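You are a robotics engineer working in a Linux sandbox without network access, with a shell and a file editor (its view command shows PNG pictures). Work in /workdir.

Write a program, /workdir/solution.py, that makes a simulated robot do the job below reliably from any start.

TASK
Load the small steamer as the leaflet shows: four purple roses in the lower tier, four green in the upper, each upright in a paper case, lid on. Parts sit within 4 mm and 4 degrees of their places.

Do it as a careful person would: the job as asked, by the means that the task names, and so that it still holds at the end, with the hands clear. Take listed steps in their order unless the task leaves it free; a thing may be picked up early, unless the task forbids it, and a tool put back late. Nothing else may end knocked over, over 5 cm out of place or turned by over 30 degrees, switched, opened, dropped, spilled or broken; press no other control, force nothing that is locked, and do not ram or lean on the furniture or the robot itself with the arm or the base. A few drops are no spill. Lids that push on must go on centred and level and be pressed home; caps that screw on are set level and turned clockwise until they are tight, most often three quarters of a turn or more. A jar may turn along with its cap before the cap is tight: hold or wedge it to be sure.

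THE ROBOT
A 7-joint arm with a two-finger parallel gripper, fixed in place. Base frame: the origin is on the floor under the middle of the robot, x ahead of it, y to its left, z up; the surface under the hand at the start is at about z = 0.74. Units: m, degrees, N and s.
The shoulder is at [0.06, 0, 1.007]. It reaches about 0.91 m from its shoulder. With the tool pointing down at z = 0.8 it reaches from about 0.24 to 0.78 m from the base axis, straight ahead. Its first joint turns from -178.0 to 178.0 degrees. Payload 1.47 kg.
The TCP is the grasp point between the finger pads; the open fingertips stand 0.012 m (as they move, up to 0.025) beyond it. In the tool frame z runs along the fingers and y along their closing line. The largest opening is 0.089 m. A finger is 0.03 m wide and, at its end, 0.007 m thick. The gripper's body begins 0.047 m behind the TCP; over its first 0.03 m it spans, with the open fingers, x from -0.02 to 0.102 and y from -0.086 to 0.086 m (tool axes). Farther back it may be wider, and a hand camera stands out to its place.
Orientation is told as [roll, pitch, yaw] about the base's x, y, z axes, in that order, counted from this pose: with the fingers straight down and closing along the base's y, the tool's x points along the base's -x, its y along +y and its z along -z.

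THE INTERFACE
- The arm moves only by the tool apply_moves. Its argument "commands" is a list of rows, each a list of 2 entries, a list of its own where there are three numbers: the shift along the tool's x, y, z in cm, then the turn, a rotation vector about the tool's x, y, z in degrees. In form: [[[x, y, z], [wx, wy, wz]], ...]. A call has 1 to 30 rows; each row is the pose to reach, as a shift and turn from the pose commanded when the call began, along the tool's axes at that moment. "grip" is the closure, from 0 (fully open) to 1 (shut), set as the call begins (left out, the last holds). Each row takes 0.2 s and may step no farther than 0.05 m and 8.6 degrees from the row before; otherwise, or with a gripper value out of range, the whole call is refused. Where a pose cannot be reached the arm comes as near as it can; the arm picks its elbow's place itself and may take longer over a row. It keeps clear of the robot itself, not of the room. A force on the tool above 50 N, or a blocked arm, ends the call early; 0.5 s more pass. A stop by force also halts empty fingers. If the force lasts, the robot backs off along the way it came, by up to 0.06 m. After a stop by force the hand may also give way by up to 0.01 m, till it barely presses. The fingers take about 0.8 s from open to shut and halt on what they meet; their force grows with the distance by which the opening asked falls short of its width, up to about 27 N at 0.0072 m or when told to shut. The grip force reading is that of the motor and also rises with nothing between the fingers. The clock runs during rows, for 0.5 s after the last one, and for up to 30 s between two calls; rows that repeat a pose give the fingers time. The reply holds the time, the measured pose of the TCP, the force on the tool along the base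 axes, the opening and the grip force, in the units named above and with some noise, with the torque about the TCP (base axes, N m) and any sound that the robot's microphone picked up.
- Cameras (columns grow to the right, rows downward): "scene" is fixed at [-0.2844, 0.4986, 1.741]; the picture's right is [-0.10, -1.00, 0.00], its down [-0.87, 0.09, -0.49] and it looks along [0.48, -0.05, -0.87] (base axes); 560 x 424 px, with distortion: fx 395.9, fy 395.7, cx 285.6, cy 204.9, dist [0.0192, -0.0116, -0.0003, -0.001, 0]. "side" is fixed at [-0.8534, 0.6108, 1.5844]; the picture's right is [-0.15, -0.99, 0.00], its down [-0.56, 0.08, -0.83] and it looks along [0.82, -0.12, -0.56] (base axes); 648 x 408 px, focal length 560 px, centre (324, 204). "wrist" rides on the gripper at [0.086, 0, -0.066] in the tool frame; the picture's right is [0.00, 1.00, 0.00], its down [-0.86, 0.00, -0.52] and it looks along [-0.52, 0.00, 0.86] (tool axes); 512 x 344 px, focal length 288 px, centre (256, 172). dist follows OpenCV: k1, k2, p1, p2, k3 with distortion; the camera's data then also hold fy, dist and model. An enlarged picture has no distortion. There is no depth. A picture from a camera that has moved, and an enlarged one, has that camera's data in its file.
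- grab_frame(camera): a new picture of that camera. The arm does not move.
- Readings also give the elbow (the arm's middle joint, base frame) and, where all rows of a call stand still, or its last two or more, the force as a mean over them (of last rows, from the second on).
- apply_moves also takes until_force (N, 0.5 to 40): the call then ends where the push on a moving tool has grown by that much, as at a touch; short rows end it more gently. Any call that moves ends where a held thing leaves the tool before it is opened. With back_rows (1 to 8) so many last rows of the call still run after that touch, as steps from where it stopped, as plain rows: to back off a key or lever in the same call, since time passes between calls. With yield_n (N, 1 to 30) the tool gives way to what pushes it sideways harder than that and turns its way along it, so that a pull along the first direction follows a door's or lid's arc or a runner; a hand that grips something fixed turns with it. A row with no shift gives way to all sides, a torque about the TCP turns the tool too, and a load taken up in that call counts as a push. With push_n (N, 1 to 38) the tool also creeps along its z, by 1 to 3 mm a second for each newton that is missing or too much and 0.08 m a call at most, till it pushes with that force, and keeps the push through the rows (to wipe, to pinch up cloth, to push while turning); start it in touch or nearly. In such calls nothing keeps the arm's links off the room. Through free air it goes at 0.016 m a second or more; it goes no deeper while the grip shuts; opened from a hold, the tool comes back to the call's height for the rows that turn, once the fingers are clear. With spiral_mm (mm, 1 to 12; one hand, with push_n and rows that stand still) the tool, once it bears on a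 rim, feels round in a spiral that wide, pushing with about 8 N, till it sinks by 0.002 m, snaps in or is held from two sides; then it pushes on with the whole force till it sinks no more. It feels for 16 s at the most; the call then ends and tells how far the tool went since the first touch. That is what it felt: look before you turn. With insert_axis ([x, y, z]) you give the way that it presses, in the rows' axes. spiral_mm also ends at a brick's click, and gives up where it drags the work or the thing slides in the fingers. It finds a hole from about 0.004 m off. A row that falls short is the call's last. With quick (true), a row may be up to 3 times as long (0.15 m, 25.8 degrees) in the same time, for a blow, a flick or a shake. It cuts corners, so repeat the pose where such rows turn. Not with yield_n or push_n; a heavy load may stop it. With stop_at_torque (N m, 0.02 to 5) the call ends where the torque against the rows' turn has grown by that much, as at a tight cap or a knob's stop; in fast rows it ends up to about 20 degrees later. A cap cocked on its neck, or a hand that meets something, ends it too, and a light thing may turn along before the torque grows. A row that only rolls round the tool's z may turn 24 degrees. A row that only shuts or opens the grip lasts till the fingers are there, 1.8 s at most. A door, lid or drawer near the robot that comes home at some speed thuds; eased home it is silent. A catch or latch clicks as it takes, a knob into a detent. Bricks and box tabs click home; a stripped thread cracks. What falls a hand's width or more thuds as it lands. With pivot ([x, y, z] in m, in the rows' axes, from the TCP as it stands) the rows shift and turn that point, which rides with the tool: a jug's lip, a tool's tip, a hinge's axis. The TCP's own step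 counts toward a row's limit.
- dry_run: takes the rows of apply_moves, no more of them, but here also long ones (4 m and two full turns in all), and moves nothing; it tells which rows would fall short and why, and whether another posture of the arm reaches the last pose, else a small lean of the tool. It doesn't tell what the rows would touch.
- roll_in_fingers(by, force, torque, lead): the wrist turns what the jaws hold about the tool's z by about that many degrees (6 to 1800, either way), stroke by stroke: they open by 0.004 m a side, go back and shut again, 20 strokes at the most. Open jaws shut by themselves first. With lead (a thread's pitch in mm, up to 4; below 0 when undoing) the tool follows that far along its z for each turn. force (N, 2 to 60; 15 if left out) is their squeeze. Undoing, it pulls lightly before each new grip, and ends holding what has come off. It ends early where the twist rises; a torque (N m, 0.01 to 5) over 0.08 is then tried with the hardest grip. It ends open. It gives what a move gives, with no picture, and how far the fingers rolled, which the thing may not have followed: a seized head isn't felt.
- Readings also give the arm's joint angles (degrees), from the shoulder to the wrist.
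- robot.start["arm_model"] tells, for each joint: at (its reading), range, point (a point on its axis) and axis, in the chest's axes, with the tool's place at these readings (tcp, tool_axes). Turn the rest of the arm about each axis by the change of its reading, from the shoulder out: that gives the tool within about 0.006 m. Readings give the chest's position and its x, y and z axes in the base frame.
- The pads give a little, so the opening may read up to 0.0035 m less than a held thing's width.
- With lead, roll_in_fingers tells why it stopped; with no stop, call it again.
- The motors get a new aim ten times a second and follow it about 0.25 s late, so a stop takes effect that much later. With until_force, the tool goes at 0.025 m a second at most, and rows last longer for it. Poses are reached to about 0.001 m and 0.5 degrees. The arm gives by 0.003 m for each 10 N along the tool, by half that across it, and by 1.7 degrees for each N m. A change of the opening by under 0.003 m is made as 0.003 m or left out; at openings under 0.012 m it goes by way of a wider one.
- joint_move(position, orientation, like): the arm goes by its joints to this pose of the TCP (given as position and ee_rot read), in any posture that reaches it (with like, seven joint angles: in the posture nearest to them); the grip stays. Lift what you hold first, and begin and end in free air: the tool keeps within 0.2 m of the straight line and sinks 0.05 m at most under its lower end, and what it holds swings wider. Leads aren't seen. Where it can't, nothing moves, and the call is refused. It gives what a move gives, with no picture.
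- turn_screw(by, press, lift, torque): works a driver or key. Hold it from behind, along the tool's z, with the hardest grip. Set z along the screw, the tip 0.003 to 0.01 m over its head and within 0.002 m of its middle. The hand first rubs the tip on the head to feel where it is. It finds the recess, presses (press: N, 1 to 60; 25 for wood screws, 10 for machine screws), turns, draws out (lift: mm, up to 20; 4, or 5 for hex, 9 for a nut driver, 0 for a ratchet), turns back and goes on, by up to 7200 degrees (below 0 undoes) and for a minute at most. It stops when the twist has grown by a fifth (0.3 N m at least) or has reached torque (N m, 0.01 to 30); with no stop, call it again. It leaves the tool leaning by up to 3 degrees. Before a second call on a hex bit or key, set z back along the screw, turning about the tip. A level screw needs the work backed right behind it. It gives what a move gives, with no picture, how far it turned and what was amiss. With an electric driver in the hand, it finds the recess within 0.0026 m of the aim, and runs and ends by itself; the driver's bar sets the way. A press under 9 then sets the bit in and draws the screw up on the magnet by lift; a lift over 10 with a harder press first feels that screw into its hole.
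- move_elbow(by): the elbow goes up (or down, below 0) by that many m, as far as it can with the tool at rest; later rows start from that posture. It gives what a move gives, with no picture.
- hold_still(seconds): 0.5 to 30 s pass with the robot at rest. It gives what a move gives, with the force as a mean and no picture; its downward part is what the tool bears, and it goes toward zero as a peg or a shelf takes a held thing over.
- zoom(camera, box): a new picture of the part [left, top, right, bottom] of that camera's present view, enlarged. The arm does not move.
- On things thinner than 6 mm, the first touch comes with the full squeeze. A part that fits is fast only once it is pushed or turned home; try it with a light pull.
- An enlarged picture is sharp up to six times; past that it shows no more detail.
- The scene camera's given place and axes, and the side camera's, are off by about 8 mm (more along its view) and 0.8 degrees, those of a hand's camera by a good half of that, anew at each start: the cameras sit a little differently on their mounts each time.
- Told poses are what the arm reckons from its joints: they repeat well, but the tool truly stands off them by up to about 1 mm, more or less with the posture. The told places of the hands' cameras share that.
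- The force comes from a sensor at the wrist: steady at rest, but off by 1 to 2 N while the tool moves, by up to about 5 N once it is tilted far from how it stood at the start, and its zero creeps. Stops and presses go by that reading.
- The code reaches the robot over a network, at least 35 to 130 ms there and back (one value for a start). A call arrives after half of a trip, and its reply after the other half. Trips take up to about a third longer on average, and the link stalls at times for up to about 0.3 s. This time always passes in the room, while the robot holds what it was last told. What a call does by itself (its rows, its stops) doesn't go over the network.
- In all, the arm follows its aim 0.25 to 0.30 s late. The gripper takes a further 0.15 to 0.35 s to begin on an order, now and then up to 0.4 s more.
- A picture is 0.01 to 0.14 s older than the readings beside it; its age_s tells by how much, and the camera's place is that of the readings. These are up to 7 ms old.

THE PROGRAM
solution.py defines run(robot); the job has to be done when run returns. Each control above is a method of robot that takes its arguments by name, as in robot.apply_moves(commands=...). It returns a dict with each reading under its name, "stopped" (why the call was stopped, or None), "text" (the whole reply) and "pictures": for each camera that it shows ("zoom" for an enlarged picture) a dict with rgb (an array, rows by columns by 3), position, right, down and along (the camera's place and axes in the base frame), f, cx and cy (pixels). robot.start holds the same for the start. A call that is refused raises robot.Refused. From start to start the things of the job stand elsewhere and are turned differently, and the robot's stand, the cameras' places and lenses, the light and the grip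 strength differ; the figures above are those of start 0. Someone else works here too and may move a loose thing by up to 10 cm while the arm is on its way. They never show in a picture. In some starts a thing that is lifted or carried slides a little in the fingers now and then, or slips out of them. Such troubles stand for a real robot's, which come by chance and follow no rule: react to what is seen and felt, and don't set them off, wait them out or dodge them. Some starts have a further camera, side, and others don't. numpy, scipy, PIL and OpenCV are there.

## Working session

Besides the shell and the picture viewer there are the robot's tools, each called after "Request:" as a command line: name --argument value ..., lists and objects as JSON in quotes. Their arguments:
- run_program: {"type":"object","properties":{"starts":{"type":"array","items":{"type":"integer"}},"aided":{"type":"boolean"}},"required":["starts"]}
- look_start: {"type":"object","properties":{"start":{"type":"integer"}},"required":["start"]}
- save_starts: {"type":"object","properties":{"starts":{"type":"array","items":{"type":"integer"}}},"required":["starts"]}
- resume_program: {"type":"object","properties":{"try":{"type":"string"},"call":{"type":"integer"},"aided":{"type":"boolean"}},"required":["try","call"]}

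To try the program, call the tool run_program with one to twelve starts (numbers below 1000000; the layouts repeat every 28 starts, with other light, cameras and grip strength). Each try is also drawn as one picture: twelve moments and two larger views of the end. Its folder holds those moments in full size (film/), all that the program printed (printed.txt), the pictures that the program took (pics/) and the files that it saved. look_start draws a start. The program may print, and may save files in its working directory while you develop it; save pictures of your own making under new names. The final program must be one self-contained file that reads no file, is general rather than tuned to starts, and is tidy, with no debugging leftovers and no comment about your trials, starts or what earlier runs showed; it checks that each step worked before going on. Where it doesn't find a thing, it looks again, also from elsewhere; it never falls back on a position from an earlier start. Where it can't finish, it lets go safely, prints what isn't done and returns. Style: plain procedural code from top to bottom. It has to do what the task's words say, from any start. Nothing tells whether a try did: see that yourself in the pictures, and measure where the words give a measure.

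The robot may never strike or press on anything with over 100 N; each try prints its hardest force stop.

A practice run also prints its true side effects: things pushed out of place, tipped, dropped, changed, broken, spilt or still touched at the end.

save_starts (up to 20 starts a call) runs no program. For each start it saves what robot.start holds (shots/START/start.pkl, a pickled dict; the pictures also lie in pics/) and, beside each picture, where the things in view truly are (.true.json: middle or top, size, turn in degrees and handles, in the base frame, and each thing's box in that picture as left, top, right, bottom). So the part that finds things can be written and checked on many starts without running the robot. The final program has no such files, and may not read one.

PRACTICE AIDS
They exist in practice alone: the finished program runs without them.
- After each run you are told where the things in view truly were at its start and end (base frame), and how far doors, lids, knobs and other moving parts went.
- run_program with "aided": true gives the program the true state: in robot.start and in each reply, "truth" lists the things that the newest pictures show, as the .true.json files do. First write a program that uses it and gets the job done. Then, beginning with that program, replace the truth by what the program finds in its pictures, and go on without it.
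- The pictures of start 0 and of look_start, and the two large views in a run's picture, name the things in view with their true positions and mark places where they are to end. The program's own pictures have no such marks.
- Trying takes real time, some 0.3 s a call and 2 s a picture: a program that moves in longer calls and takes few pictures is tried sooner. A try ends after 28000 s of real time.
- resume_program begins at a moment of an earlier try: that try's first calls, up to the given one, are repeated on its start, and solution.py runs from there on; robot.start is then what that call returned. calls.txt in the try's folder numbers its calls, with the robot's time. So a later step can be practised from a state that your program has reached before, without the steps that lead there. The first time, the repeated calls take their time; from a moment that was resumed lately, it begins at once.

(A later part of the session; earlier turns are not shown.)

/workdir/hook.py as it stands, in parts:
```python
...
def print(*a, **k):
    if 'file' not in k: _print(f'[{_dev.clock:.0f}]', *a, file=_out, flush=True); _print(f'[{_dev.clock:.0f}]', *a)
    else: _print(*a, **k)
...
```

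Request:
run_program --starts '[60,61,62,63,64,65,66,67,68,69,70,71]' --aided false

```text
start 60: the program ran to its end; ended at 909 s after 491 calls; force stops 0; side effects: none; picture: runs/030_start60/film.png
truly, at the start (base frame, m): small steamer pan middle [0.525, 0.513, 0.77], turned -44.0 degrees; small steamer tier middle [0.327, 0.674, 0.776], turned -45.0 degrees; paper case middle [0.461, 0.182, 0.748], turned -156.0 degrees; purple dough rose middle [0.605, 0.264, 0.758], turned 19.0 degrees; paper case middle [0.021, 0.697, 0.748], turned -52.0 degrees; purple dough rose middle [0.638, 0.082, 0.758], turned -124.0 degrees; paper case middle [0.131, 0.745, 0.748], turned 77.0 degrees; purple dough rose middle [0.664, 0.156, 0.758], turned -150.0 degrees; paper case middle [0.156, 0.592, 0.748], turned 40.0 degrees; purple dough rose middle [0.741, 0.119, 0.758], turned -80.0 degrees; small steamer tier middle [0.864, 0.248, 0.776], turned 138.0 degrees; paper case middle [0.26, 0.415, 0.748], turned -87.0 degrees; green dough rose middle [0.721, 0.401, 0.758], turned -162.0 degrees; paper case middle [0.322, 0.489, 0.748], turned -41.0 degrees; green dough rose middle [0.524, 0.122, 0.758], turned 91.0 degrees; paper case middle [-0.032, 0.626, 0.748], turned -47.0 degrees
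truly, at the end (base frame, m): small steamer pan middle [0.525, 0.513, 0.77], turned -44.0 degrees; small steamer tier middle [0.524, 0.513, 0.825], turned -45.0 degrees; paper case middle [0.523, 0.457, 0.873], turned 164.0 degrees; purple dough rose middle [0.469, 0.512, 0.825], turned 49.0 degrees; paper case middle [0.58, 0.511, 0.812], turned -137.0 degrees; purple dough rose middle [0.524, 0.455, 0.825], turned 138.0 degrees; paper case middle [0.524, 0.568, 0.812], turned 80.0 degrees; purple dough rose middle [0.581, 0.512, 0.825], turned 180.0 degrees; paper case middle [0.525, 0.456, 0.812], turned -128.0 degrees; purple dough rose middle [0.524, 0.568, 0.825], turned 4.0 degrees; small steamer tier middle [0.524, 0.513, 0.886], turned 134.0 degrees; paper case middle [0.468, 0.513, 0.873], turned -40.0 degrees; green dough rose middle [0.525, 0.569, 0.886], turned -107.0 degrees; paper case middle [0.58, 0.511, 0.873], turned -10.0 degrees; green dough rose middle [0.523, 0.456, 0.886], turned 119.0 degrees; paper case middle [0.469, 0.512, 0.812], turned 33.0 degrees
The steamer is loaded.

start 61: the program ran to its end; ended at 909 s after 476 calls; force stops 0; side effects: none; picture: runs/030_start61/film.png
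truly, at the start (base frame, m): small steamer pan middle [0.55, 0.386, 0.77], turned -46.0 degrees; small steamer tier middle [0.353, 0.563, 0.776], turned -41.0 degrees; paper case middle [0.323, 0.323, 0.748], turned 52.0 degrees; purple dough rose middle [0.63, 0.131, 0.758], turned -38.0 degrees; paper case middle [0.267, 0.439, 0.748], turned 6.0 degrees; purple dough rose middle [0.658, -0.016, 0.758], turned -36.0 degrees; paper case middle [0.047, 0.463, 0.748], turned -131.0 degrees; purple dough rose middle [0.751, -0.18, 0.758], turned -80.0 degrees; paper case middle [0.167, 0.481, 0.748], turned -33.0 degrees; purple dough rose middle [0.531, 0.154, 0.758], turned 72.0 degrees; small steamer tier middle [0.81, 0.11, 0.776], turned -129.0 degrees; paper case middle [0.235, 0.266, 0.748], turned 35.0 degrees; green dough rose middle [0.343, 0.092, 0.758], turned -47.0 degrees; paper case middle [0.168, 0.321, 0.748], turned -30.0 degrees; green dough rose middle [0.495, 0.086, 0.758], turned 158.0 degrees; paper case middle [0.115, 0.406, 0.748], turned -19.0 degrees
truly, at the end (base frame, m): small steamer pan middle [0.55, 0.386, 0.77], turned -46.0 degrees; small steamer tier middle [0.551, 0.386, 0.825], turned -46.0 degrees; paper case middle [0.607, 0.384, 0.873], turned 77.0 degrees; paper case middle [0.549, 0.33, 0.812], turned -87.0 degrees; purple dough rose middle [0.551, 0.443, 0.825], turned 54.0 degrees; paper case middle [0.495, 0.387, 0.812], turned -115.0 degrees; purple dough rose middle [0.606, 0.385, 0.825], turned -67.0 degrees; paper case middle [0.552, 0.442, 0.812], turned 46.0 degrees; purple dough rose middle [0.495, 0.388, 0.825], turned 158.0 degrees; small steamer tier middle [0.551, 0.386, 0.886], turned -46.0 degrees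; paper case middle [0.494, 0.386, 0.873], turned -118.0 degrees; green dough rose middle [0.493, 0.386, 0.886], turned -23.0 degrees; paper case middle [0.549, 0.329, 0.873], turned -109.0 degrees; green dough rose middle [0.55, 0.33, 0.886], turned 112.0 degrees; paper case middle [0.552, 0.441, 0.873], turned 66.0 degrees; green dough rose middle [0.552, 0.44, 0.886], turned -14.0 degrees
The steamer is loaded.

start 62: the program ran to its end; ended at 987 s after 505 calls; force stops 0; side effects: none; picture: runs/030_start62/film.png
truly, at the start (base frame, m): small steamer pan middle [0.552, 0.385, 0.77], turned -47.0 degrees; small steamer tier middle [0.339, 0.551, 0.776], turned -57.0 degrees; paper case middle [0.28, 0.277, 0.748], turned -30.0 degrees; purple dough rose middle [0.506, 0.079, 0.758], turned -36.0 degrees; paper case middle [0.277, 0.385, 0.748], turned -42.0 degrees; purple dough rose middle [0.576, 0.135, 0.758], turned -59.0 degrees; paper case middle [0.148, 0.496, 0.748], turned -9.0 degrees; purple dough rose middle [0.659, -0.086, 0.758], turned 150.0 degrees; paper case middle [0.203, 0.677, 0.748], turned -132.0 degrees; purple dough rose middle [0.84, -0.096, 0.758], turned -11.0 degrees; small steamer tier middle [0.769, 0.087, 0.776], turned 139.0 degrees; paper case middle [0.119, 0.4, 0.748], turned 53.0 degrees; green dough rose middle [0.483, -0.005, 0.758], turned 64.0 degrees; paper case middle [0.169, 0.331, 0.748], turned -24.0 degrees; green dough rose middle [0.557, 0.033, 0.758], turned -127.0 degrees; paper case middle [0.045, 0.545, 0.748], turned 155.0 degrees
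truly, at the end (base frame, m): small steamer pan middle [0.552, 0.384, 0.77], turned -46.0 degrees; small steamer tier middle [0.552, 0.385, 0.825], turned 134.0 degrees; paper case middle [0.55, 0.329, 0.873], turned -92.0 degrees; purple dough rose middle [0.495, 0.386, 0.825], turned 70.0 degrees; paper case middle [0.608, 0.385, 0.873], turned -33.0 degrees; purple dough rose middle [0.55, 0.329, 0.825], turned -5.0 degrees; paper case middle [0.551, 0.329, 0.812], turned -136.0 degrees; paper case middle [0.608, 0.384, 0.812], turned 149.0 degrees; purple dough rose middle [0.608, 0.384, 0.825], turned 10.0 degrees; small steamer tier middle [0.552, 0.385, 0.886], turned 135.0 degrees; paper case middle [0.552, 0.44, 0.873], turned -17.0 degrees; green dough rose middle [0.495, 0.383, 0.886], turned 31.0 degrees; paper case middle [0.496, 0.384, 0.873], turned 168.0 degrees; green dough rose middle [0.552, 0.328, 0.886], turned 88.0 degrees; paper case middle [0.554, 0.44, 0.812], turned -153.0 degrees; green dough rose middle [0.552, 0.441, 0.886], turned -75.0 degrees
Setback: the paper case is not in the hand
Setback: the green rose is not in the hand
The steamer is loaded.

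start 63: the program ran to its end; ended at 979 s after 503 calls; force stops 0; side effects: none; picture: runs/030_start63/film.png
truly, at the start (base frame, m): small steamer pan middle [0.594, 0.437, 0.77], turned -42.0 degrees; small steamer tier middle [0.381, 0.619, 0.776], turned -47.0 degrees; paper case middle [0.341, 0.432, 0.748], turned -177.0 degrees; purple dough rose middle [0.61, 0.212, 0.758], turned 23.0 degrees; paper case middle [0.249, 0.782, 0.748], turned -94.0 degrees; purple dough rose middle [0.709, 0.12, 0.758], turned 153.0 degrees; paper case middle [0.253, 0.531, 0.748], turned -127.0 degrees; purple dough rose middle [0.716, -0.117, 0.758], turned 110.0 degrees; paper case middle [0.208, 0.69, 0.748], turned 167.0 degrees; purple dough rose middle [0.86, 0.021, 0.758], turned 142.0 degrees; small steamer tier middle [0.797, 0.256, 0.776], turned -51.0 degrees; paper case middle [0.3, 0.329, 0.748], turned -48.0 degrees; green dough rose middle [0.527, 0.174, 0.758], turned -126.0 degrees; paper case middle [0.225, 0.386, 0.748], turned 33.0 degrees; green dough rose middle [0.608, 0.054, 0.758], turned 37.0 degrees; paper case middle [0.166, 0.489, 0.748], turned -29.0 degrees
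truly, at the end (base frame, m): small steamer pan middle [0.594, 0.437, 0.77], turned -42.0 degrees; small steamer tier middle [0.594, 0.438, 0.825], turned -43.0 degrees; paper case middle [0.649, 0.439, 0.873], turned -176.0 degrees; purple dough rose middle [0.538, 0.435, 0.825], turned 56.0 degrees; purple dough rose middle [0.595, 0.381, 0.825], turned 50.0 degrees; paper case middle [0.538, 0.434, 0.812], turned 1.0 degrees; purple dough rose middle [0.592, 0.495, 0.825], turned -150.0 degrees; paper case middle [0.592, 0.493, 0.812], turned -161.0 degrees; purple dough rose middle [0.65, 0.439, 0.825], turned 135.0 degrees; small steamer tier middle [0.593, 0.438, 0.886], turned -43.0 degrees; paper case middle [0.537, 0.436, 0.873], turned 1.0 degrees; green dough rose middle [0.538, 0.436, 0.886], turned -23.0 degrees; paper case middle [0.596, 0.381, 0.873], turned 158.0 degrees; green dough rose middle [0.596, 0.38, 0.886], turned -23.0 degrees; paper case middle [0.592, 0.494, 0.873], turned 51.0 degrees; green dough rose middle [0.592, 0.493, 0.886], turned 77.0 degrees
Setback: something is in the way on the steamer
The steamer is loaded.

start 64: the program ran to its end; ended at 1004 s after 527 calls; force stops 0; side effects: mini rose green broken; picture: runs/030_start64/film.png
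truly, at the start (base frame, m): small steamer pan middle [0.555, 0.513, 0.77], turned 134.0 degrees; small steamer tier middle [0.348, 0.678, 0.776], turned -51.0 degrees; paper case middle [0.284, 0.457, 0.748], turned -90.0 degrees; purple dough rose middle [0.622, 0.136, 0.758], turned -2.0 degrees; paper case middle [0.187, 0.491, 0.748], turned -42.0 degrees; purple dough rose middle [0.518, 0.216, 0.758], turned 68.0 degrees; paper case middle [0.161, 0.577, 0.748], turned -27.0 degrees; purple dough rose middle [0.516, 0.112, 0.758], turned 107.0 degrees; paper case middle [0.184, 0.81, 0.748], turned -120.0 degrees; purple dough rose middle [0.741, -0.046, 0.758], turned 42.0 degrees; small steamer tier middle [0.705, 0.324, 0.776], turned 40.0 degrees; paper case middle [0.24, 0.361, 0.748], turned 58.0 degrees; green dough rose middle [0.422, 0.157, 0.758], turned 130.0 degrees; paper case middle [0.067, 0.702, 0.748], turned 124.0 degrees; green dough rose middle [0.705, 0.114, 0.758], turned 71.0 degrees; paper case middle [0.052, 0.57, 0.748], turned -131.0 degrees
truly, at the end (base frame, m): small steamer pan middle [0.555, 0.513, 0.77], turned 134.0 degrees; small steamer tier middle [0.556, 0.513, 0.886], turned -45.0 degrees; paper case middle [0.611, 0.512, 0.873], turned -87.0 degrees; purple dough rose middle [0.611, 0.512, 0.825], turned 44.0 degrees; paper case middle [0.499, 0.513, 0.873], turned 64.0 degrees; purple dough rose middle [0.498, 0.513, 0.825], turned 117.0 degrees; paper case middle [0.555, 0.456, 0.812], turned 163.0 degrees; purple dough rose middle [0.556, 0.456, 0.825], turned -162.0 degrees; paper case middle [0.556, 0.568, 0.812], turned -92.0 degrees; purple dough rose middle [0.557, 0.568, 0.825], turned 163.0 degrees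; small steamer tier middle [0.556, 0.512, 0.825], turned -46.0 degrees; paper case middle [0.555, 0.456, 0.873], turned -21.0 degrees; green dough rose middle [0.555, 0.456, 0.886], turned 121.0 degrees; paper case middle [0.612, 0.511, 0.812], turned 54.0 degrees; green dough rose middle [0.611, 0.511, 0.886], turned 100.0 degrees; paper case middle [0.557, 0.568, 0.873], turned -78.0 degrees
Setback: the paper case is not in the hand
Setback: the green rose is not in the hand
The steamer is loaded.

start 65: the program ran to its end; ended at 1037 s after 528 calls; force stops 0; side effects: none; picture: runs/030_start65/film.png
truly, at the start (base frame, m): small steamer pan middle [0.525, 0.417, 0.77], turned -43.0 degrees; small steamer tier middle [0.303, 0.758, 0.776], turned -146.0 degrees; paper case middle [0.14, 0.443, 0.748], turned -156.0 degrees; purple dough rose middle [0.582, 0.157, 0.758], turned -146.0 degrees; paper case middle [0.169, 0.539, 0.748], turned 102.0 degrees; purple dough rose middle [0.616, -0.013, 0.758], turned 142.0 degrees; paper case middle [-0.08, 0.637, 0.748], turned -143.0 degrees; purple dough rose middle [0.798, -0.08, 0.758], turned 150.0 degrees; paper case middle [0.092, 0.601, 0.748], turned -7.0 degrees; purple dough rose middle [0.715, 0.066, 0.758], turned -146.0 degrees; small steamer tier middle [0.783, 0.233, 0.776], turned -42.0 degrees; paper case middle [0.204, 0.366, 0.748], turned -33.0 degrees; green dough rose middle [0.519, 0.207, 0.758], turned 23.0 degrees; paper case middle [0.342, 0.516, 0.748], turned -71.0 degrees; green dough rose middle [0.422, 0.156, 0.758], turned 29.0 degrees; paper case middle [0.012, 0.554, 0.748], turned 27.0 degrees
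truly, at the end (base frame, m): small steamer pan middle [0.525, 0.417, 0.77], turned -43.0 degrees; small steamer tier middle [0.525, 0.417, 0.886], turned 137.0 degrees; paper case middle [0.526, 0.361, 0.873], turned 109.0 degrees; purple dough rose middle [0.471, 0.415, 0.825], turned -79.0 degrees; paper case middle [0.524, 0.473, 0.873], turned 89.0 degrees; purple dough rose middle [0.528, 0.36, 0.825], turned -159.0 degrees; paper case middle [0.524, 0.473, 0.812], turned -153.0 degrees; purple dough rose middle [0.582, 0.418, 0.825], turned 161.0 degrees; paper case middle [0.528, 0.36, 0.812], turned -146.0 degrees; purple dough rose middle [0.523, 0.473, 0.825], turned -60.0 degrees; small steamer tier middle [0.526, 0.417, 0.825], turned -43.0 degrees; paper case middle [0.469, 0.414, 0.873], turned 159.0 degrees; green dough rose middle [0.523, 0.474, 0.886], turned 138.0 degrees; paper case middle [0.471, 0.415, 0.812], turned 85.0 degrees; green dough rose middle [0.469, 0.416, 0.886], turned 99.0 degrees; paper case middle [0.582, 0.418, 0.873], turned -113.0 degrees
The steamer is loaded.

start 66: the program ran to its end; ended at 1151 s after 574 calls; force stops 0; side effects: none; picture: runs/030_start66/film.png
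truly, at the start (base frame, m): small steamer pan middle [0.615, 0.021, 0.77], turned -87.0 degrees; small steamer tier middle [0.667, 0.389, 0.776], turned -98.0 degrees; paper case middle [0.315, 0.28, 0.748], turned -88.0 degrees; purple dough rose middle [0.378, -0.29, 0.758], turned -162.0 degrees; paper case middle [0.41, 0.186, 0.748], turned 99.0 degrees; purple dough rose middle [0.604, -0.487, 0.758], turned 167.0 degrees; paper case middle [0.5, 0.344, 0.748], turned 66.0 degrees; purple dough rose middle [0.332, -0.412, 0.758], turned 52.0 degrees; paper case middle [0.5, 0.588, 0.748], turned -55.0 degrees; purple dough rose middle [0.515, -0.39, 0.758], turned -25.0 degrees; small steamer tier middle [0.66, -0.245, 0.776], turned -90.0 degrees; paper case middle [0.628, 0.202, 0.748], turned -107.0 degrees; green dough rose middle [0.509, -0.476, 0.758], turned 79.0 degrees; paper case middle [0.509, 0.426, 0.748], turned 5.0 degrees; green dough rose middle [0.479, -0.199, 0.758], turned -127.0 degrees; paper case middle [0.402, 0.357, 0.748], turned 108.0 degrees
truly, at the end (base frame, m): small steamer pan middle [0.615, 0.021, 0.77], turned -87.0 degrees; small steamer tier middle [0.616, 0.02, 0.886], turned 94.0 degrees; paper case middle [0.574, 0.057, 0.873], turned 94.0 degrees; purple dough rose middle [0.575, 0.058, 0.825], turned -111.0 degrees; paper case middle [0.578, -0.022, 0.873], turned -139.0 degrees; purple dough rose middle [0.659, -0.017, 0.825], turned 164.0 degrees; paper case middle [0.575, 0.058, 0.812], turned -148.0 degrees; purple dough rose middle [0.579, -0.022, 0.825], turned 38.0 degrees; paper case middle [0.657, -0.016, 0.812], turned -152.0 degrees; purple dough rose middle [0.654, 0.062, 0.825], turned 147.0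 degrees; small steamer tier middle [0.616, 0.021, 0.825], turned -87.0 degrees; paper case middle [0.657, -0.016, 0.873], turned -115.0 degrees; green dough rose middle [0.656, -0.016, 0.886], turned 84.0 degrees; paper case middle [0.579, -0.021, 0.812], turned -77.0 degrees; green dough rose middle [0.578, -0.023, 0.886], turned -55.0 degrees; paper case middle [0.653, 0.062, 0.873], turned 177.0 degrees
Setback: the purple rose has slid in the fingers
Setback: the purple rose has slid in the fingers
Setback: the purple rose is not in the hand
Setback: the tier is not in the hand
The steamer is loaded.

start 67: the program ran to its end; ended at 904 s after 467 calls; force stops 0; side effects: none; picture: runs/030_start67/film.png
truly, at the start (base frame, m): small steamer pan middle [0.496, 0.47, 0.77], turned 44.0 degrees; small steamer tier middle [0.265, 0.761, 0.776], turned -140.0 degrees; paper case middle [0.403, 0.672, 0.748], turned 157.0 degrees; purple dough rose middle [0.419, 0.242, 0.758], turned -75.0 degrees; paper case middle [0.329, 0.602, 0.748], turned 172.0 degrees; purple dough rose middle [0.525, 0.201, 0.758], turned 69.0 degrees; paper case middle [0.15, 0.575, 0.748], turned -15.0 degrees; purple dough rose middle [0.614, 0.021, 0.758], turned 58.0 degrees; paper case middle [0.016, 0.744, 0.748], turned 100.0 degrees; purple dough rose middle [0.748, 0.047, 0.758], turned -179.0 degrees; small steamer tier middle [0.668, 0.315, 0.776], turned -38.0 degrees; paper case middle [0.27, 0.524, 0.748], turned 36.0 degrees; green dough rose middle [0.379, 0.156, 0.758], turned -163.0 degrees; paper case middle [0.189, 0.43, 0.748], turned -14.0 degrees; green dough rose middle [0.458, 0.122, 0.758], turned 21.0 degrees; paper case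 middle [0.039, 0.639, 0.748], turned -31.0 degrees
truly, at the end (base frame, m): small steamer pan middle [0.496, 0.47, 0.77], turned 44.0 degrees; small steamer tier middle [0.497, 0.469, 0.886], turned -136.0 degrees; paper case middle [0.498, 0.525, 0.812], turned 164.0 degrees; purple dough rose middle [0.495, 0.413, 0.825], turned -7.0 degrees; paper case middle [0.44, 0.471, 0.812], turned -88.0 degrees; purple dough rose middle [0.44, 0.469, 0.825], turned -89.0 degrees; paper case middle [0.553, 0.468, 0.873], turned -95.0 degrees; purple dough rose middle [0.553, 0.468, 0.825], turned 79.0 degrees; paper case middle [0.552, 0.467, 0.812], turned 9.0 degrees; purple dough rose middle [0.498, 0.525, 0.825], turned -92.0 degrees; small steamer tier middle [0.497, 0.469, 0.825], turned 44.0 degrees; paper case middle [0.441, 0.47, 0.873], turned -167.0 degrees; green dough rose middle [0.495, 0.412, 0.886], turned 117.0 degrees; paper case middle [0.494, 0.413, 0.873], turned -104.0 degrees; green dough rose middle [0.44, 0.47, 0.886], turned 50.0 degrees; paper case middle [0.498, 0.525, 0.873], turned -50.0 degrees
Setback: the green rose is not in the hand
The steamer is loaded.

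start 68: the program ran to its end; ended at 1003 s after 520 calls; force stops 0; side effects: mini rose green broken; mini rose green broken; picture: runs/030_start68/film.png
truly, at the start (base frame, m): small steamer pan middle [0.661, -0.042, 0.77], turned -86.0 degrees; small steamer tier middle [0.696, 0.333, 0.776], turned 75.0 degrees; paper case middle [0.599, 0.144, 0.748], turned 28.0 degrees; purple dough rose middle [0.379, -0.274, 0.758], turned 16.0 degrees; paper case middle [0.423, 0.213, 0.748], turned -92.0 degrees; purple dough rose middle [0.491, -0.269, 0.758], turned -33.0 degrees; paper case middle [0.398, 0.3, 0.748], turned -149.0 degrees; purple dough rose middle [0.629, -0.476, 0.758], turned 0.0 degrees; paper case middle [0.444, 0.486, 0.748], turned -125.0 degrees; purple dough rose middle [0.553, -0.567, 0.758], turned 32.0 degrees; small steamer tier middle [0.654, -0.302, 0.776], turned -81.0 degrees; paper case middle [0.486, 0.3, 0.748], turned 10.0 degrees; green dough rose middle [0.5, -0.181, 0.758], turned 125.0 degrees; paper case middle [0.707, 0.139, 0.748], turned -130.0 degrees; green dough rose middle [0.505, -0.35, 0.758], turned 42.0 degrees; paper case middle [0.414, 0.394, 0.748], turned -121.0 degrees
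truly, at the end (base frame, m): small steamer pan middle [0.661, -0.042, 0.77], turned -86.0 degrees; small steamer tier middle [0.662, -0.042, 0.886], turned -86.0 degrees; paper case middle [0.62, -0.004, 0.812], turned 164.0 degrees; purple dough rose middle [0.62, -0.004, 0.825], turned 56.0 degrees; paper case middle [0.618, -0.005, 0.873], turned 95.0 degrees; purple dough rose middle [0.626, -0.084, 0.825], turned 36.0 degrees; paper case middle [0.626, -0.084, 0.873], turned 115.0 degrees; purple dough rose middle [0.697, 0.0, 0.825], turned 93.0 degrees; paper case middle [0.627, -0.084, 0.812], turned 12.0 degrees; purple dough rose middle [0.704, -0.08, 0.825], turned 34.0 degrees; small steamer tier middle [0.662, -0.042, 0.825], turned -86.0 degrees; paper case middle [0.698, 0.0, 0.873], turned 83.0 degrees; green dough rose middle [0.618, -0.005, 0.886], turned 159.0 degrees; paper case middle [0.699, 0.0, 0.812], turned -39.0 degrees; green dough rose middle [0.699, 0.001, 0.886], turned 141.0 degrees; paper case middle [0.704, -0.078, 0.873], turned -151.0 degrees
The steamer is loaded.

start 69: the program ran to its end; ended at 1033 s after 524 calls; force stops 0; side effects: none; picture: runs/030_start69/film.png
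truly, at the start (base frame, m): small steamer pan middle [0.475, 0.418, 0.77], turned -57.0 degrees; small steamer tier middle [0.265, 0.592, 0.776], turned -50.0 degrees; paper case middle [-0.036, 0.527, 0.748], turned -84.0 degrees; purple dough rose middle [0.515, 0.08, 0.758], turned -18.0 degrees; paper case middle [0.229, 0.393, 0.748], turned 41.0 degrees; purple dough rose middle [0.479, 0.169, 0.758], turned -25.0 degrees; paper case middle [0.183, 0.808, 0.748], turned -2.0 degrees; purple dough rose middle [0.658, -0.15, 0.758], turned 12.0 degrees; paper case middle [0.112, 0.529, 0.748], turned 17.0 degrees; purple dough rose middle [0.581, 0.037, 0.758], turned -16.0 degrees; small steamer tier middle [0.646, 0.215, 0.776], turned -45.0 degrees; paper case middle [0.158, 0.313, 0.748], turned 70.0 degrees; green dough rose middle [0.534, -0.053, 0.758], turned 31.0 degrees; paper case middle [0.135, 0.406, 0.748], turned -41.0 degrees; green dough rose middle [0.759, 0.07, 0.758], turned 92.0 degrees; paper case middle [0.034, 0.47, 0.748], turned -122.0 degrees
truly, at the end (base frame, m): small steamer pan middle [0.475, 0.419, 0.77], turned -57.0 degrees; small steamer tier middle [0.475, 0.418, 0.886], turned -57.0 degrees; paper case middle [0.42, 0.429, 0.812], turned -74.0 degrees; purple dough rose middle [0.42, 0.429, 0.825], turned -162.0 degrees; paper case middle [0.531, 0.406, 0.873], turned -120.0 degrees; purple dough rose middle [0.464, 0.363, 0.825], turned 39.0 degrees; paper case middle [0.53, 0.406, 0.812], turned -111.0 degrees; purple dough rose middle [0.485, 0.473, 0.825], turned 103.0 degrees; paper case middle [0.464, 0.364, 0.812], turned -109.0 degrees; purple dough rose middle [0.53, 0.407, 0.825], turned 0.0 degrees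; small steamer tier middle [0.475, 0.417, 0.825], turned 123.0 degrees; paper case middle [0.462, 0.363, 0.873], turned -23.0 degrees; green dough rose middle [0.419, 0.431, 0.886], turned -90.0 degrees; paper case middle [0.419, 0.429, 0.873], turned 129.0 degrees; green dough rose middle [0.486, 0.473, 0.886], turned 164.0 degrees; paper case middle [0.485, 0.473, 0.873], turned -71.0 degrees
The steamer is loaded.

start 70: the program ran to its end; ended at 872 s after 466 calls; force stops 1, the hardest at 50 N; side effects: none; picture: runs/030_start70/film.png
truly, at the start (base frame, m): small steamer pan middle [0.48, 0.445, 0.77], turned -40.0 degrees; small steamer tier middle [0.279, 0.62, 0.776], turned 43.0 degrees; paper case middle [0.24, 0.424, 0.748], turned 140.0 degrees; purple dough rose middle [0.544, 0.249, 0.758], turned 87.0 degrees; paper case middle [0.18, 0.477, 0.748], turned -25.0 degrees; purple dough rose middle [0.552, -0.055, 0.758], turned -108.0 degrees; paper case middle [0.087, 0.572, 0.748], turned -114.0 degrees; purple dough rose middle [0.656, -0.168, 0.758], turned 44.0 degrees; paper case middle [0.121, 0.753, 0.748], turned 161.0 degrees; purple dough rose middle [0.661, 0.336, 0.758], turned 130.0 degrees; small steamer tier middle [0.766, 0.169, 0.776], turned 100.0 degrees; paper case middle [0.183, 0.363, 0.748], turned -34.0 degrees; green dough rose middle [0.44, 0.103, 0.758], turned 136.0 degrees; paper case middle [0.114, 0.405, 0.748], turned -141.0 degrees; green dough rose middle [0.588, 0.312, 0.758], turned 26.0 degrees; paper case middle [0.02, 0.504, 0.748], turned 18.0 degrees
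truly, at the end (base frame, m): small steamer pan middle [0.48, 0.445, 0.77], turned -40.0 degrees; small steamer tier middle [0.479, 0.445, 0.825], turned -40.0 degrees; paper case middle [0.455, 0.505, 0.886], turned -140.0 degrees; purple dough rose middle [0.485, 0.389, 0.825], turned 83.0 degrees; paper case middle [0.519, 0.454, 0.88], turned -175.0 degrees; purple dough rose middle [0.423, 0.44, 0.825], turned 18.0 degrees; paper case middle [0.487, 0.389, 0.812], turned 126.0 degrees; purple dough rose middle [0.475, 0.502, 0.825], turned 152.0 degrees; paper case middle [0.536, 0.451, 0.812], turned 83.0 degrees; purple dough rose middle [0.536, 0.451, 0.825], turned 94.0 degrees; small steamer tier middle [0.464, 0.464, 0.895], turned 136.0 degrees; paper case middle [0.473, 0.397, 0.877], turned 81.0 degrees; green dough rose middle [0.44, 0.103, 0.758], turned 136.0 degrees; paper case middle [0.43, 0.439, 0.882], turned -121.0 degrees; green dough rose middle [0.588, 0.312, 0.758], turned 26.0 degrees; paper case middle [0.425, 0.44, 0.812], turned 167.0 degrees
Setback: the paper case is not in the hand
Setback: the arm was stopped in row 3: the force on the tool passed its limit at 50 N (the readings are from after the stop); the commanded pose is now the measured one
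Setback: the tier is not where it was
Setback: the tier is not where it was
Setback: the tier is not where it was
Setback: the tier is not where it was
Setback: the tier is not where it was
Setback: the tier is not where it was
Setback: the tier is not where it was
Setback: the tier is not where it was
Setback: the tier is not where it was
Setback: the tier is not where it was
Not done: the green roses, the lid

start 71: the program ran to its end; ended at 1038 s after 545 calls; force stops 0; side effects: none; picture: runs/030_start71/film.png
truly, at the start (base frame, m): small steamer pan middle [0.552, 0.436, 0.77], turned -37.0 degrees; small steamer tier middle [0.326, 0.732, 0.776], turned 44.0 degrees; paper case middle [0.226, 0.333, 0.748], turned -24.0 degrees; purple dough rose middle [0.503, 0.192, 0.758], turned 133.0 degrees; paper case middle [0.417, 0.596, 0.748], turned 118.0 degrees; purple dough rose middle [0.555, 0.097, 0.758], turned -20.0 degrees; paper case middle [0.147, 0.579, 0.748], turned 2.0 degrees; purple dough rose middle [0.619, 0.153, 0.758], turned 103.0 degrees; paper case middle [0.074, 0.51, 0.748], turned 26.0 degrees; purple dough rose middle [0.708, 0.055, 0.758], turned -145.0 degrees; small steamer tier middle [0.738, 0.233, 0.776], turned -49.0 degrees; paper case middle [0.349, 0.506, 0.748], turned -51.0 degrees; green dough rose middle [0.458, 0.128, 0.758], turned -149.0 degrees; paper case middle [0.197, 0.431, 0.748], turned 48.0 degrees; green dough rose middle [0.601, 0.007, 0.758], turned 53.0 degrees; paper case middle [0.3, 0.408, 0.748], turned 19.0 degrees
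truly, at the end (base frame, m): small steamer pan middle [0.552, 0.436, 0.77], turned -37.0 degrees; small steamer tier middle [0.553, 0.436, 0.886], turned -37.0 degrees; paper case middle [0.497, 0.428, 0.873], turned -173.0 degrees; purple dough rose middle [0.497, 0.429, 0.825], turned 101.0 degrees; paper case middle [0.545, 0.492, 0.812], turned 98.0 degrees; purple dough rose middle [0.56, 0.38, 0.825], turned 59.0 degrees; paper case middle [0.561, 0.382, 0.812], turned -160.0 degrees; purple dough rose middle [0.546, 0.492, 0.825], turned -174.0 degrees; paper case middle [0.609, 0.443, 0.873], turned -63.0 degrees; purple dough rose middle [0.608, 0.444, 0.825], turned -141.0 degrees; small steamer tier middle [0.554, 0.436, 0.825], turned -37.0 degrees; paper case middle [0.496, 0.429, 0.812], turned 79.0 degrees; green dough rose middle [0.497, 0.428, 0.886], turned -112.0 degrees; paper case middle [0.559, 0.38, 0.873], turned -180.0 degrees; green dough rose middle [0.561, 0.381, 0.886], turned 122.0 degrees; paper case middle [0.546, 0.492, 0.873], turned 132.0 degrees
Setback: the paper case has moved
Setback: the paper case is not in the hand
Setback: the green rose is not in the hand
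The steamer is loaded.
```

```bash
cd /workdir && ls runs/030_start68 && head -c 1500 runs/030_start68/calls.txt && ls runs/030_start68/pics | head && cat runs/030_start68/printed.txt | head -20; cat grips.py
```

```text
calls.txt
film
film.png
pics
printed.txt
solution.py
1 1.4 s apply_moves
2 5.1 s joint_move
3 7.3 s apply_moves
4 7.4 s grab_frame
5 12.1 s apply_moves
6 12.2 s grab_frame
7 14.9 s apply_moves
8 15.0 s grab_frame
9 18.0 s apply_moves
10 18.0 s grab_frame
11 22.8 s apply_moves
12 22.9 s grab_frame
13 26.0 s apply_moves
14 26.1 s grab_frame
15 29.0 s apply_moves
16 29.1 s grab_frame
17 33.9 s apply_moves
18 33.9 s grab_frame
19 38.8 s apply_moves
20 38.8 s grab_frame
21 43.9 s apply_moves
22 44.0 s grab_frame
23 49.2 s apply_moves
24 49.3 s grab_frame
25 55.9 s apply_moves
26 56.0 s grab_frame
27 60.4 s apply_moves
28 60.5 s grab_frame
29 66.2 s apply_moves
30 66.2 s grab_frame
31 70.7 s apply_moves
32 70.8 s grab_frame
33 76.0 s apply_moves
34 76.1 s grab_frame
35 77.2 s apply_moves
36 78.2 s apply_moves
37 81.1 s apply_moves
38 82.4 s apply_moves
39 84.0 s apply_moves
40 85.0 s hold_still
41 87.1 s apply_moves
42 89.7 s apply_moves
43 93.9 s apply_moves
44 95.7 s apply_moves
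45 95.8 s grab_frame
46 97.5 s apply_moves
47 99.1 s apply_moves
48 100.3 s apply_moves
49 102.0 s apply_moves
50 103.2 s apply_moves
51 107.6 s apply_moves
52 107.7 s grab_frame
53 108.8 s apply_moves
54 108.8 s grab_frame
55 116.9 s apply_moves
56 119.1 s apply_moves
57 119.1 s grab_frame
58 120.2 s apply_moves
59 122.8 s apply_moves
60 124.0 s apply_moves
61 126.4 s apply_moves
62 127.4 s hold_still
63 129.4 s apply_moves
64 129.5 s grab_frame
65 132.6 s apply_moves
66 138.2 s apply_moves
67 138.3 s grab_frame
68 140.2 s apply_moves
69 143.7 s apply_move000_scene.json
000_scene.png
000_side.json
000_side.png
000_wrist.json
000_wrist.png
005_wrist.json
005_wrist.png
008_wrist.json
008_wrist.png
The steamer is loaded.
import sys,re,glob
for d in sorted(sum((glob.glob(a) for a in sys.argv[1:]),[])):
    L=open(d+'/log.txt').read().split('\n'); print(d)
    for i,l in enumerate(L):
        if 'take_round/grasp/set_gap' in l:
            out=[]
            for m in L[i:i+16]:
                g=re.search(r'gap ([\d.]+) ([\d.]+) F',m)
                if 'release' in m: break
                if g: out.append(f"{float(g[1])*1000:.1f}/{g[2]}"+('!' if 'left the' in m else ''))
                if m.startswith('hand'): out.append('h'+re.sub(r'\s+',' ',m[4:]))
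                if 'Setback' in m: out.append(m.split('Setback:')[1][-22:]); break
            s=' '.join(out)
            if '!' in s or 'the' in s or float(out[0].split('/')[1].rstrip('!'))>(8.5 if out[0]>'45' else 3) or out[0]<'45': print(' ',l.split()[0],s[:170])
```

View /workdir/runs/030_start70/film.png

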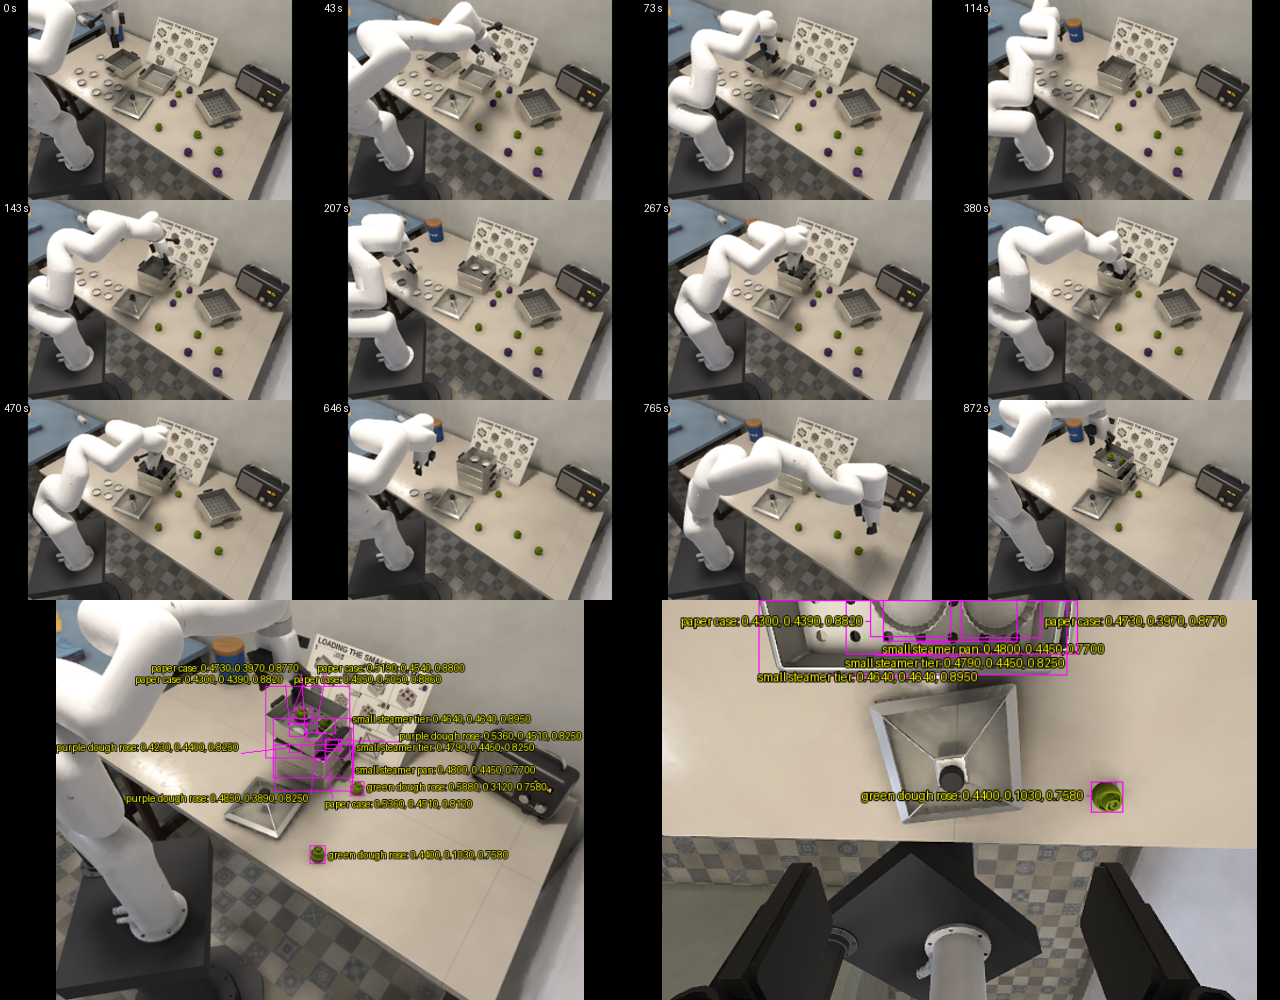

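```bash
cd /workdir && tail -n 75 runs/030_start70/calls.txt | tr '\n' ';'; ls runs/030_start70/pics | grep png | tail -n 32 | tr '\n' ' '; cat runs/030_start70/pics/$(ls runs/030_start70/pics | grep json | tail -n 14 | head -1); cat mont.py show.py dev.py
```

```text
392 743.3 s apply_moves;393 746.8 s apply_moves;394 748.0 s apply_moves;395 749.2 s apply_moves;396 751.2 s apply_moves;397 757.6 s apply_moves;398 757.7 s grab_frame;399 764.7 s apply_moves;400 767.1 s apply_moves;401 767.2 s grab_frame;402 768.4 s apply_moves;403 771.2 s apply_moves;404 772.4 s apply_moves;405 773.6 s apply_moves;406 774.7 s hold_still;407 776.7 s apply_moves;408 776.8 s grab_frame;409 780.4 s apply_moves;410 786.0 s apply_moves;411 786.1 s grab_frame;412 787.9 s apply_moves;413 791.0 s apply_moves;414 792.2 s apply_moves;415 793.5 s apply_moves;416 795.5 s apply_moves;417 798.4 s apply_moves;418 798.4 s grab_frame;419 804.2 s apply_moves;420 806.6 s apply_moves;421 806.7 s grab_frame;422 807.9 s apply_moves;423 810.5 s apply_moves;424 811.7 s apply_moves;425 813.8 s apply_moves;426 814.9 s hold_still;427 816.9 s apply_moves;428 816.9 s grab_frame;429 820.5 s apply_moves;430 826.2 s apply_moves;431 826.2 s grab_frame;432 828.1 s apply_moves;433 831.1 s apply_moves;434 832.4 s apply_moves;435 833.6 s apply_moves;436 835.6 s apply_moves;437 838.6 s apply_moves;438 838.6 s grab_frame;439 844.8 s apply_moves;440 847.3 s apply_moves;441 848.5 s apply_moves;442 849.7 s apply_moves;443 850.9 s apply_moves;444 853.3 s apply_moves;445 857.9 s apply_moves;446 858.0 s grab_frame;447 859.1 s apply_moves;448 859.1 s grab_frame;449 860.2 s apply_moves;450 860.3 s grab_frame;451 861.4 s apply_moves;452 861.4 s grab_frame;453 862.5 s apply_moves;454 862.5 s grab_frame;455 863.6 s apply_moves;456 863.7 s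 grab_frame;457 864.8 s apply_moves;458 864.8 s grab_frame;459 865.9 s apply_moves;460 865.9 s grab_frame;461 867.0 s apply_moves;462 867.1 s grab_frame;463 868.2 s apply_moves;464 868.2 s grab_frame;465 870.5 s apply_moves;466 872.1 s joint_move;389_wrist.png 397_wrist.png 401_wrist.png 409_wrist.png 411_wrist.png 413_wrist.png 415_wrist.png 417_wrist.png 420_wrist.png 424_wrist.png 428_wrist.png 435_wrist.png 438_wrist.png 446_wrist.png 450_wrist.png 457_wrist.png 460_wrist.png 467_wrist.png 471_wrist.png 478_wrist.png 481_wrist.png 488_wrist.png 497_wrist.png 499_wrist.png 501_wrist.png 503_wrist.png 505_wrist.png 507_wrist.png 509_wrist.png 511_wrist.png 513_wrist.png 515_wrist.png {"position": [0.6926, 0.0231, 0.8984], "right": [-0.1527, -0.9883, -0.0014], "down": [-0.9205, 0.1418, 0.3641], "along": [-0.3596, 0.0569, -0.9314], "f": 288.4, "cx": 256.0, "cy": 172.0, "age_s": 0.049}import pickle,numpy as np,cv2,sys
cam=sys.argv[1]; ids=list(map(int,sys.argv[3:]))
ims=[]
for i in ids:
    d=pickle.load(open(f'shots/{i}/start.pkl','rb'))
    if cam not in d['pictures']: continue
    im=d['pictures'][cam]['rgb'][:,:,::-1].copy()
    cv2.putText(im,str(i),(5,20),0,0.7,(0,0,255),2)
    ims.append(im)
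h=max(i.shape[0] for i in ims); w=max(i.shape[1] for i in ims)
ims=[cv2.copyMakeBorder(i,0,h-i.shape[0],0,w-i.shape[1],0) for i in ims]
while len(ims)%3: ims.append(ims[0]*0)
cv2.imwrite(sys.argv[2],np.vstack([np.hstack(ims[i:i+3]) for i in range(0,len(ims),3)]))
from dev import *
d=sys.argv[1]; ims=[]
for a in sys.argv[2:]:
    if a[0].isdigit() and '_' in a: d='runs/'+a; continue
    ims+=[pic(W(f'{d}/view{int(a):03d}.pkl'))] if a.isdigit() else [pic(v) for v in views(d,a)]
sheet(ims,4 if len(ims)>6 else 3,scale=1 if len(ims)<=12 else 0.75)
import glob,pickle,json,sys,time,numpy as np,cv2
src=''.join(open(f).read() for f in sorted(glob.glob('/workdir/src/*.py')))
exec(compile(src,'sol','exec'),globals())
np.set_printoptions(precision=2,suppress=True,linewidth=200)
def setm(m):
    state.mount=pose(m[:3])@turn(np.degrees(m[3:6]))
def V(f):
    c=pickle.load(open(f,'rb')); T=pose(c['tp']); T[:3,:3]=c['tR']
    v=make_view(c,T,c['gap']); v['truth']=c['truth']; v['rgb']=c['rgb']; v['name']=f; return v
def white(vs):
    state.white=np.median(np.concatenate([v['colour'][v['grey']>np.median(v['grey'])][::20] for v in vs]),0)
def alltruth(vs):
    d={}
    for v in vs:
        for t in v['truth'] or []: d[(t['name'],*np.round(t['centre'],2))]=t
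    return list(d.values())
KN={'case':'case','purple':'purple','green':'green','tier':'tier','pan':'pan'}
def old():
    for d in sorted(glob.glob('runs/009*')):
        state.mount=pickle.load(open(d+'/M.pk','rb')); vs=[V(f) for f in sorted(glob.glob(d+'/s*.pkl'))]; white(vs); yield d,vs
def W(f,restore=True):
    c=pickle.load(open(f,'rb')); c['rgb']=cv2.imdecode(c['rgb'],1)
    if restore: vars(state).update(c['state'])
    v=make_view(c,c['tool'],c['gap']); v.update(truth=c['truth'],rgb=c['rgb'],name=f,where=c['where'],st=c['state'],clock=c['clock']); return v
def views(d,pat=''):
    for f in sorted(glob.glob(d+'/view*.pkl')):
        if pat in pickle.load(open(f,'rb'))['where']: yield W(f)
def sheet(ims,cols=4,out='v/t.png',scale=1):
    ims=[np.ascontiguousarray(i) for i in ims]; ims+=[0*ims[0]]*(-len(ims)%cols)
    im=np.vstack([np.hstack(ims[i:i+cols]) for i in range(0,len(ims),cols)]); cv2.imwrite(out,cv2.resize(im,None,fx=scale,fy=scale,interpolation=cv2.INTER_AREA))
def pic(v,txt=''):
    im=v['rgb'][:,:,::-1].copy(); cv2.putText(im,v['name'][-7:-4]+' '+v['where'][-30:]+' '+txt,(2,12),0,0.45,(0,0,255),1); return im
def draw(v,im,P,kind,col=(0,255,0)):
    if kind in WIDTH:
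        a=np.linspace(0,6.28,30); r,z=(RIM_RADIUS,RIM_HEIGHT) if kind=='case' else (0.021,0.01)
        cv2.polylines(im,[np.round(project(v,carry_points(P,np.c_[r*np.cos(a),r*np.sin(a),0*a+z]))*16).astype(np.int32)],True,col,1,cv2.LINE_AA,4)
    else:
        for e in project(v,carry_points(P,edges_of(kind))): cv2.line(im,*[tuple(np.round(p*16).astype(int).clip(-30000,30000).tolist()) for p in e],col,1,cv2.LINE_AA,4)
    return im
def slant_of(m): return np.degrees(np.arccos(min(1.0, abs(m[2, 2]))))
```

```bash
cd /workdir && cat > pv.py <<'E'
import sys,glob,cv2,json,numpy as np
d=sys.argv[1]; fs=sorted(glob.glob(d+'/pics/*_wrist.png')); a,b=int(sys.argv[2]),int(sys.argv[3]); ims=[]
for f in fs:
    n=int(f.split('/')[-1][:3])
    if a<=n<=b:
        im=cv2.imread(f); cv2.putText(im,str(n),(2,14),0,0.5,(0,0,255),1); ims.append(im); print(n,json.load(open(f[:-3]+'json'))['position'])
c=3 if len(ims)<=9 else 4; ims+=[ims[0]*0]*(-len(ims)%c)
cv2.imwrite('v/t.png',np.vstack([np.hstack(ims[i:i+c]) for i in range(0,len(ims),c)]))
E
python pv.py runs/030_start70 457 499
```

```text
457 [0.764, -0.079, 0.8829]
460 [0.6044, 0.453, 1.06]
467 [0.4903, 0.4547, 1.0867]
471 [0.6926, 0.0231, 0.8984]
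478 [0.6916, 0.02, 0.8836]
481 [0.4663, 0.5713, 1.0611]
488 [0.4905, 0.4546, 1.0869]
497 [0.4903, 0.4553, 1.0874]
499 [0.4892, 0.4544, 1.0863]
```

View /workdir/v/t.png

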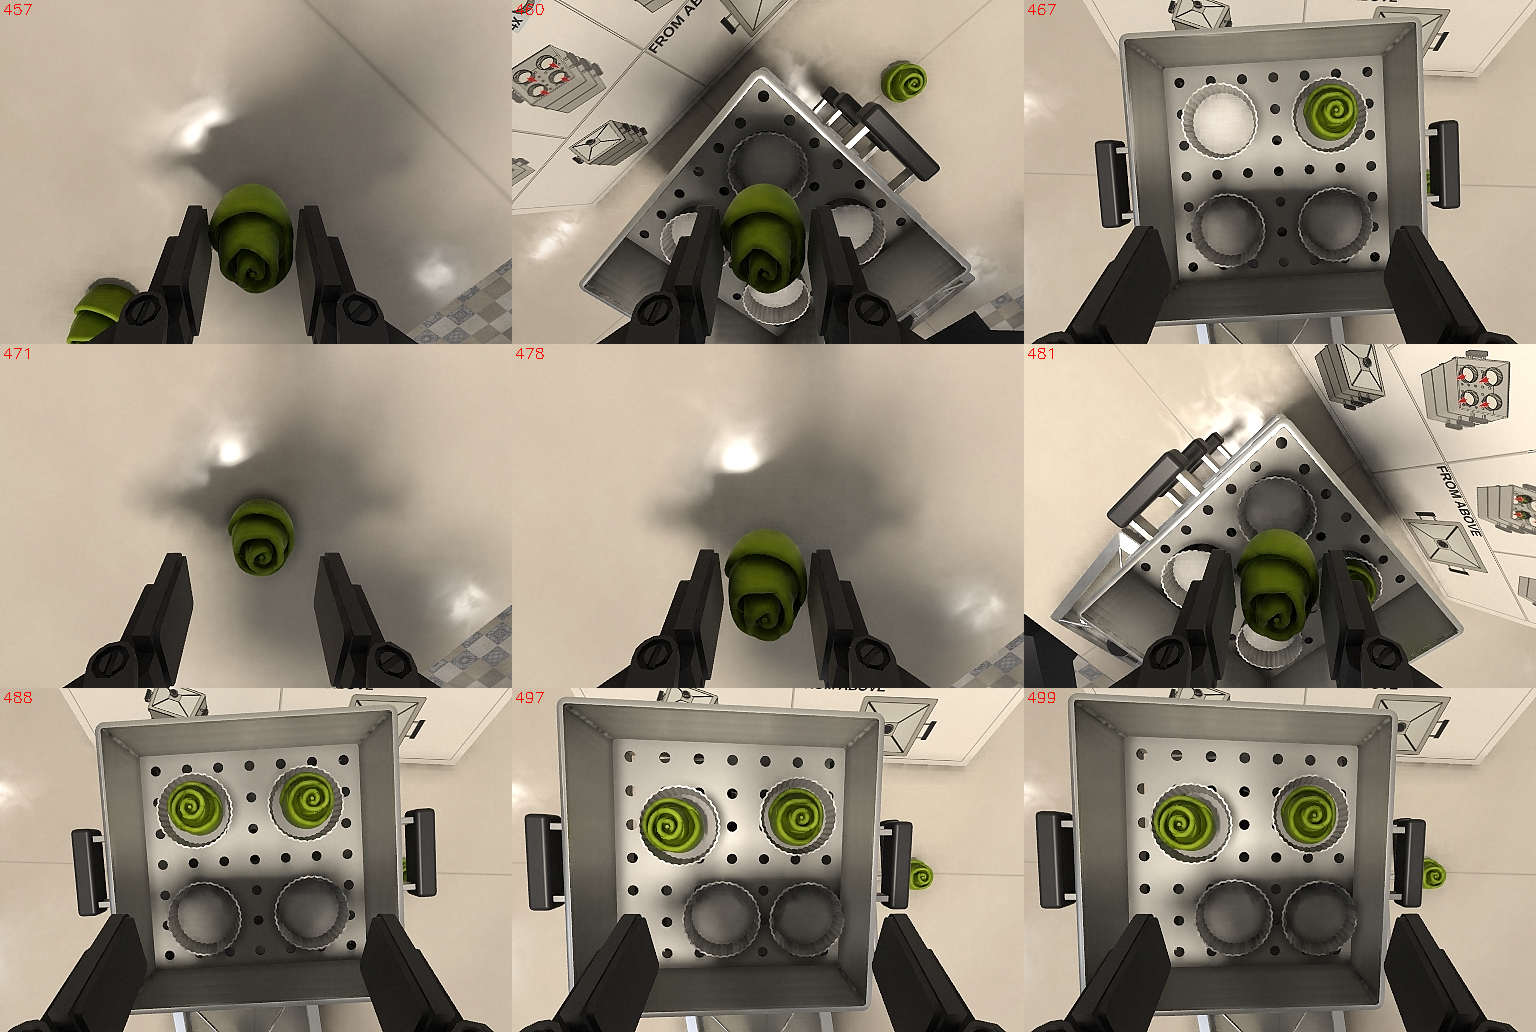

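```bash
cd /workdir && cat > solution.py <<'E'
import cv2, numpy as np
def run(robot):
    print({k: v for k, v in robot.start.items() if k not in ('pictures', 'arm_model', 'truth', 'text')})
    for cam in ('scene', 'side', 'wrist'):
        try: robot.grab_frame(camera=cam)
        except Exception as e: print(e)
    robot.zoom(camera='scene', box=[150, 40, 330, 200])
E
```

```text
(no output)
```

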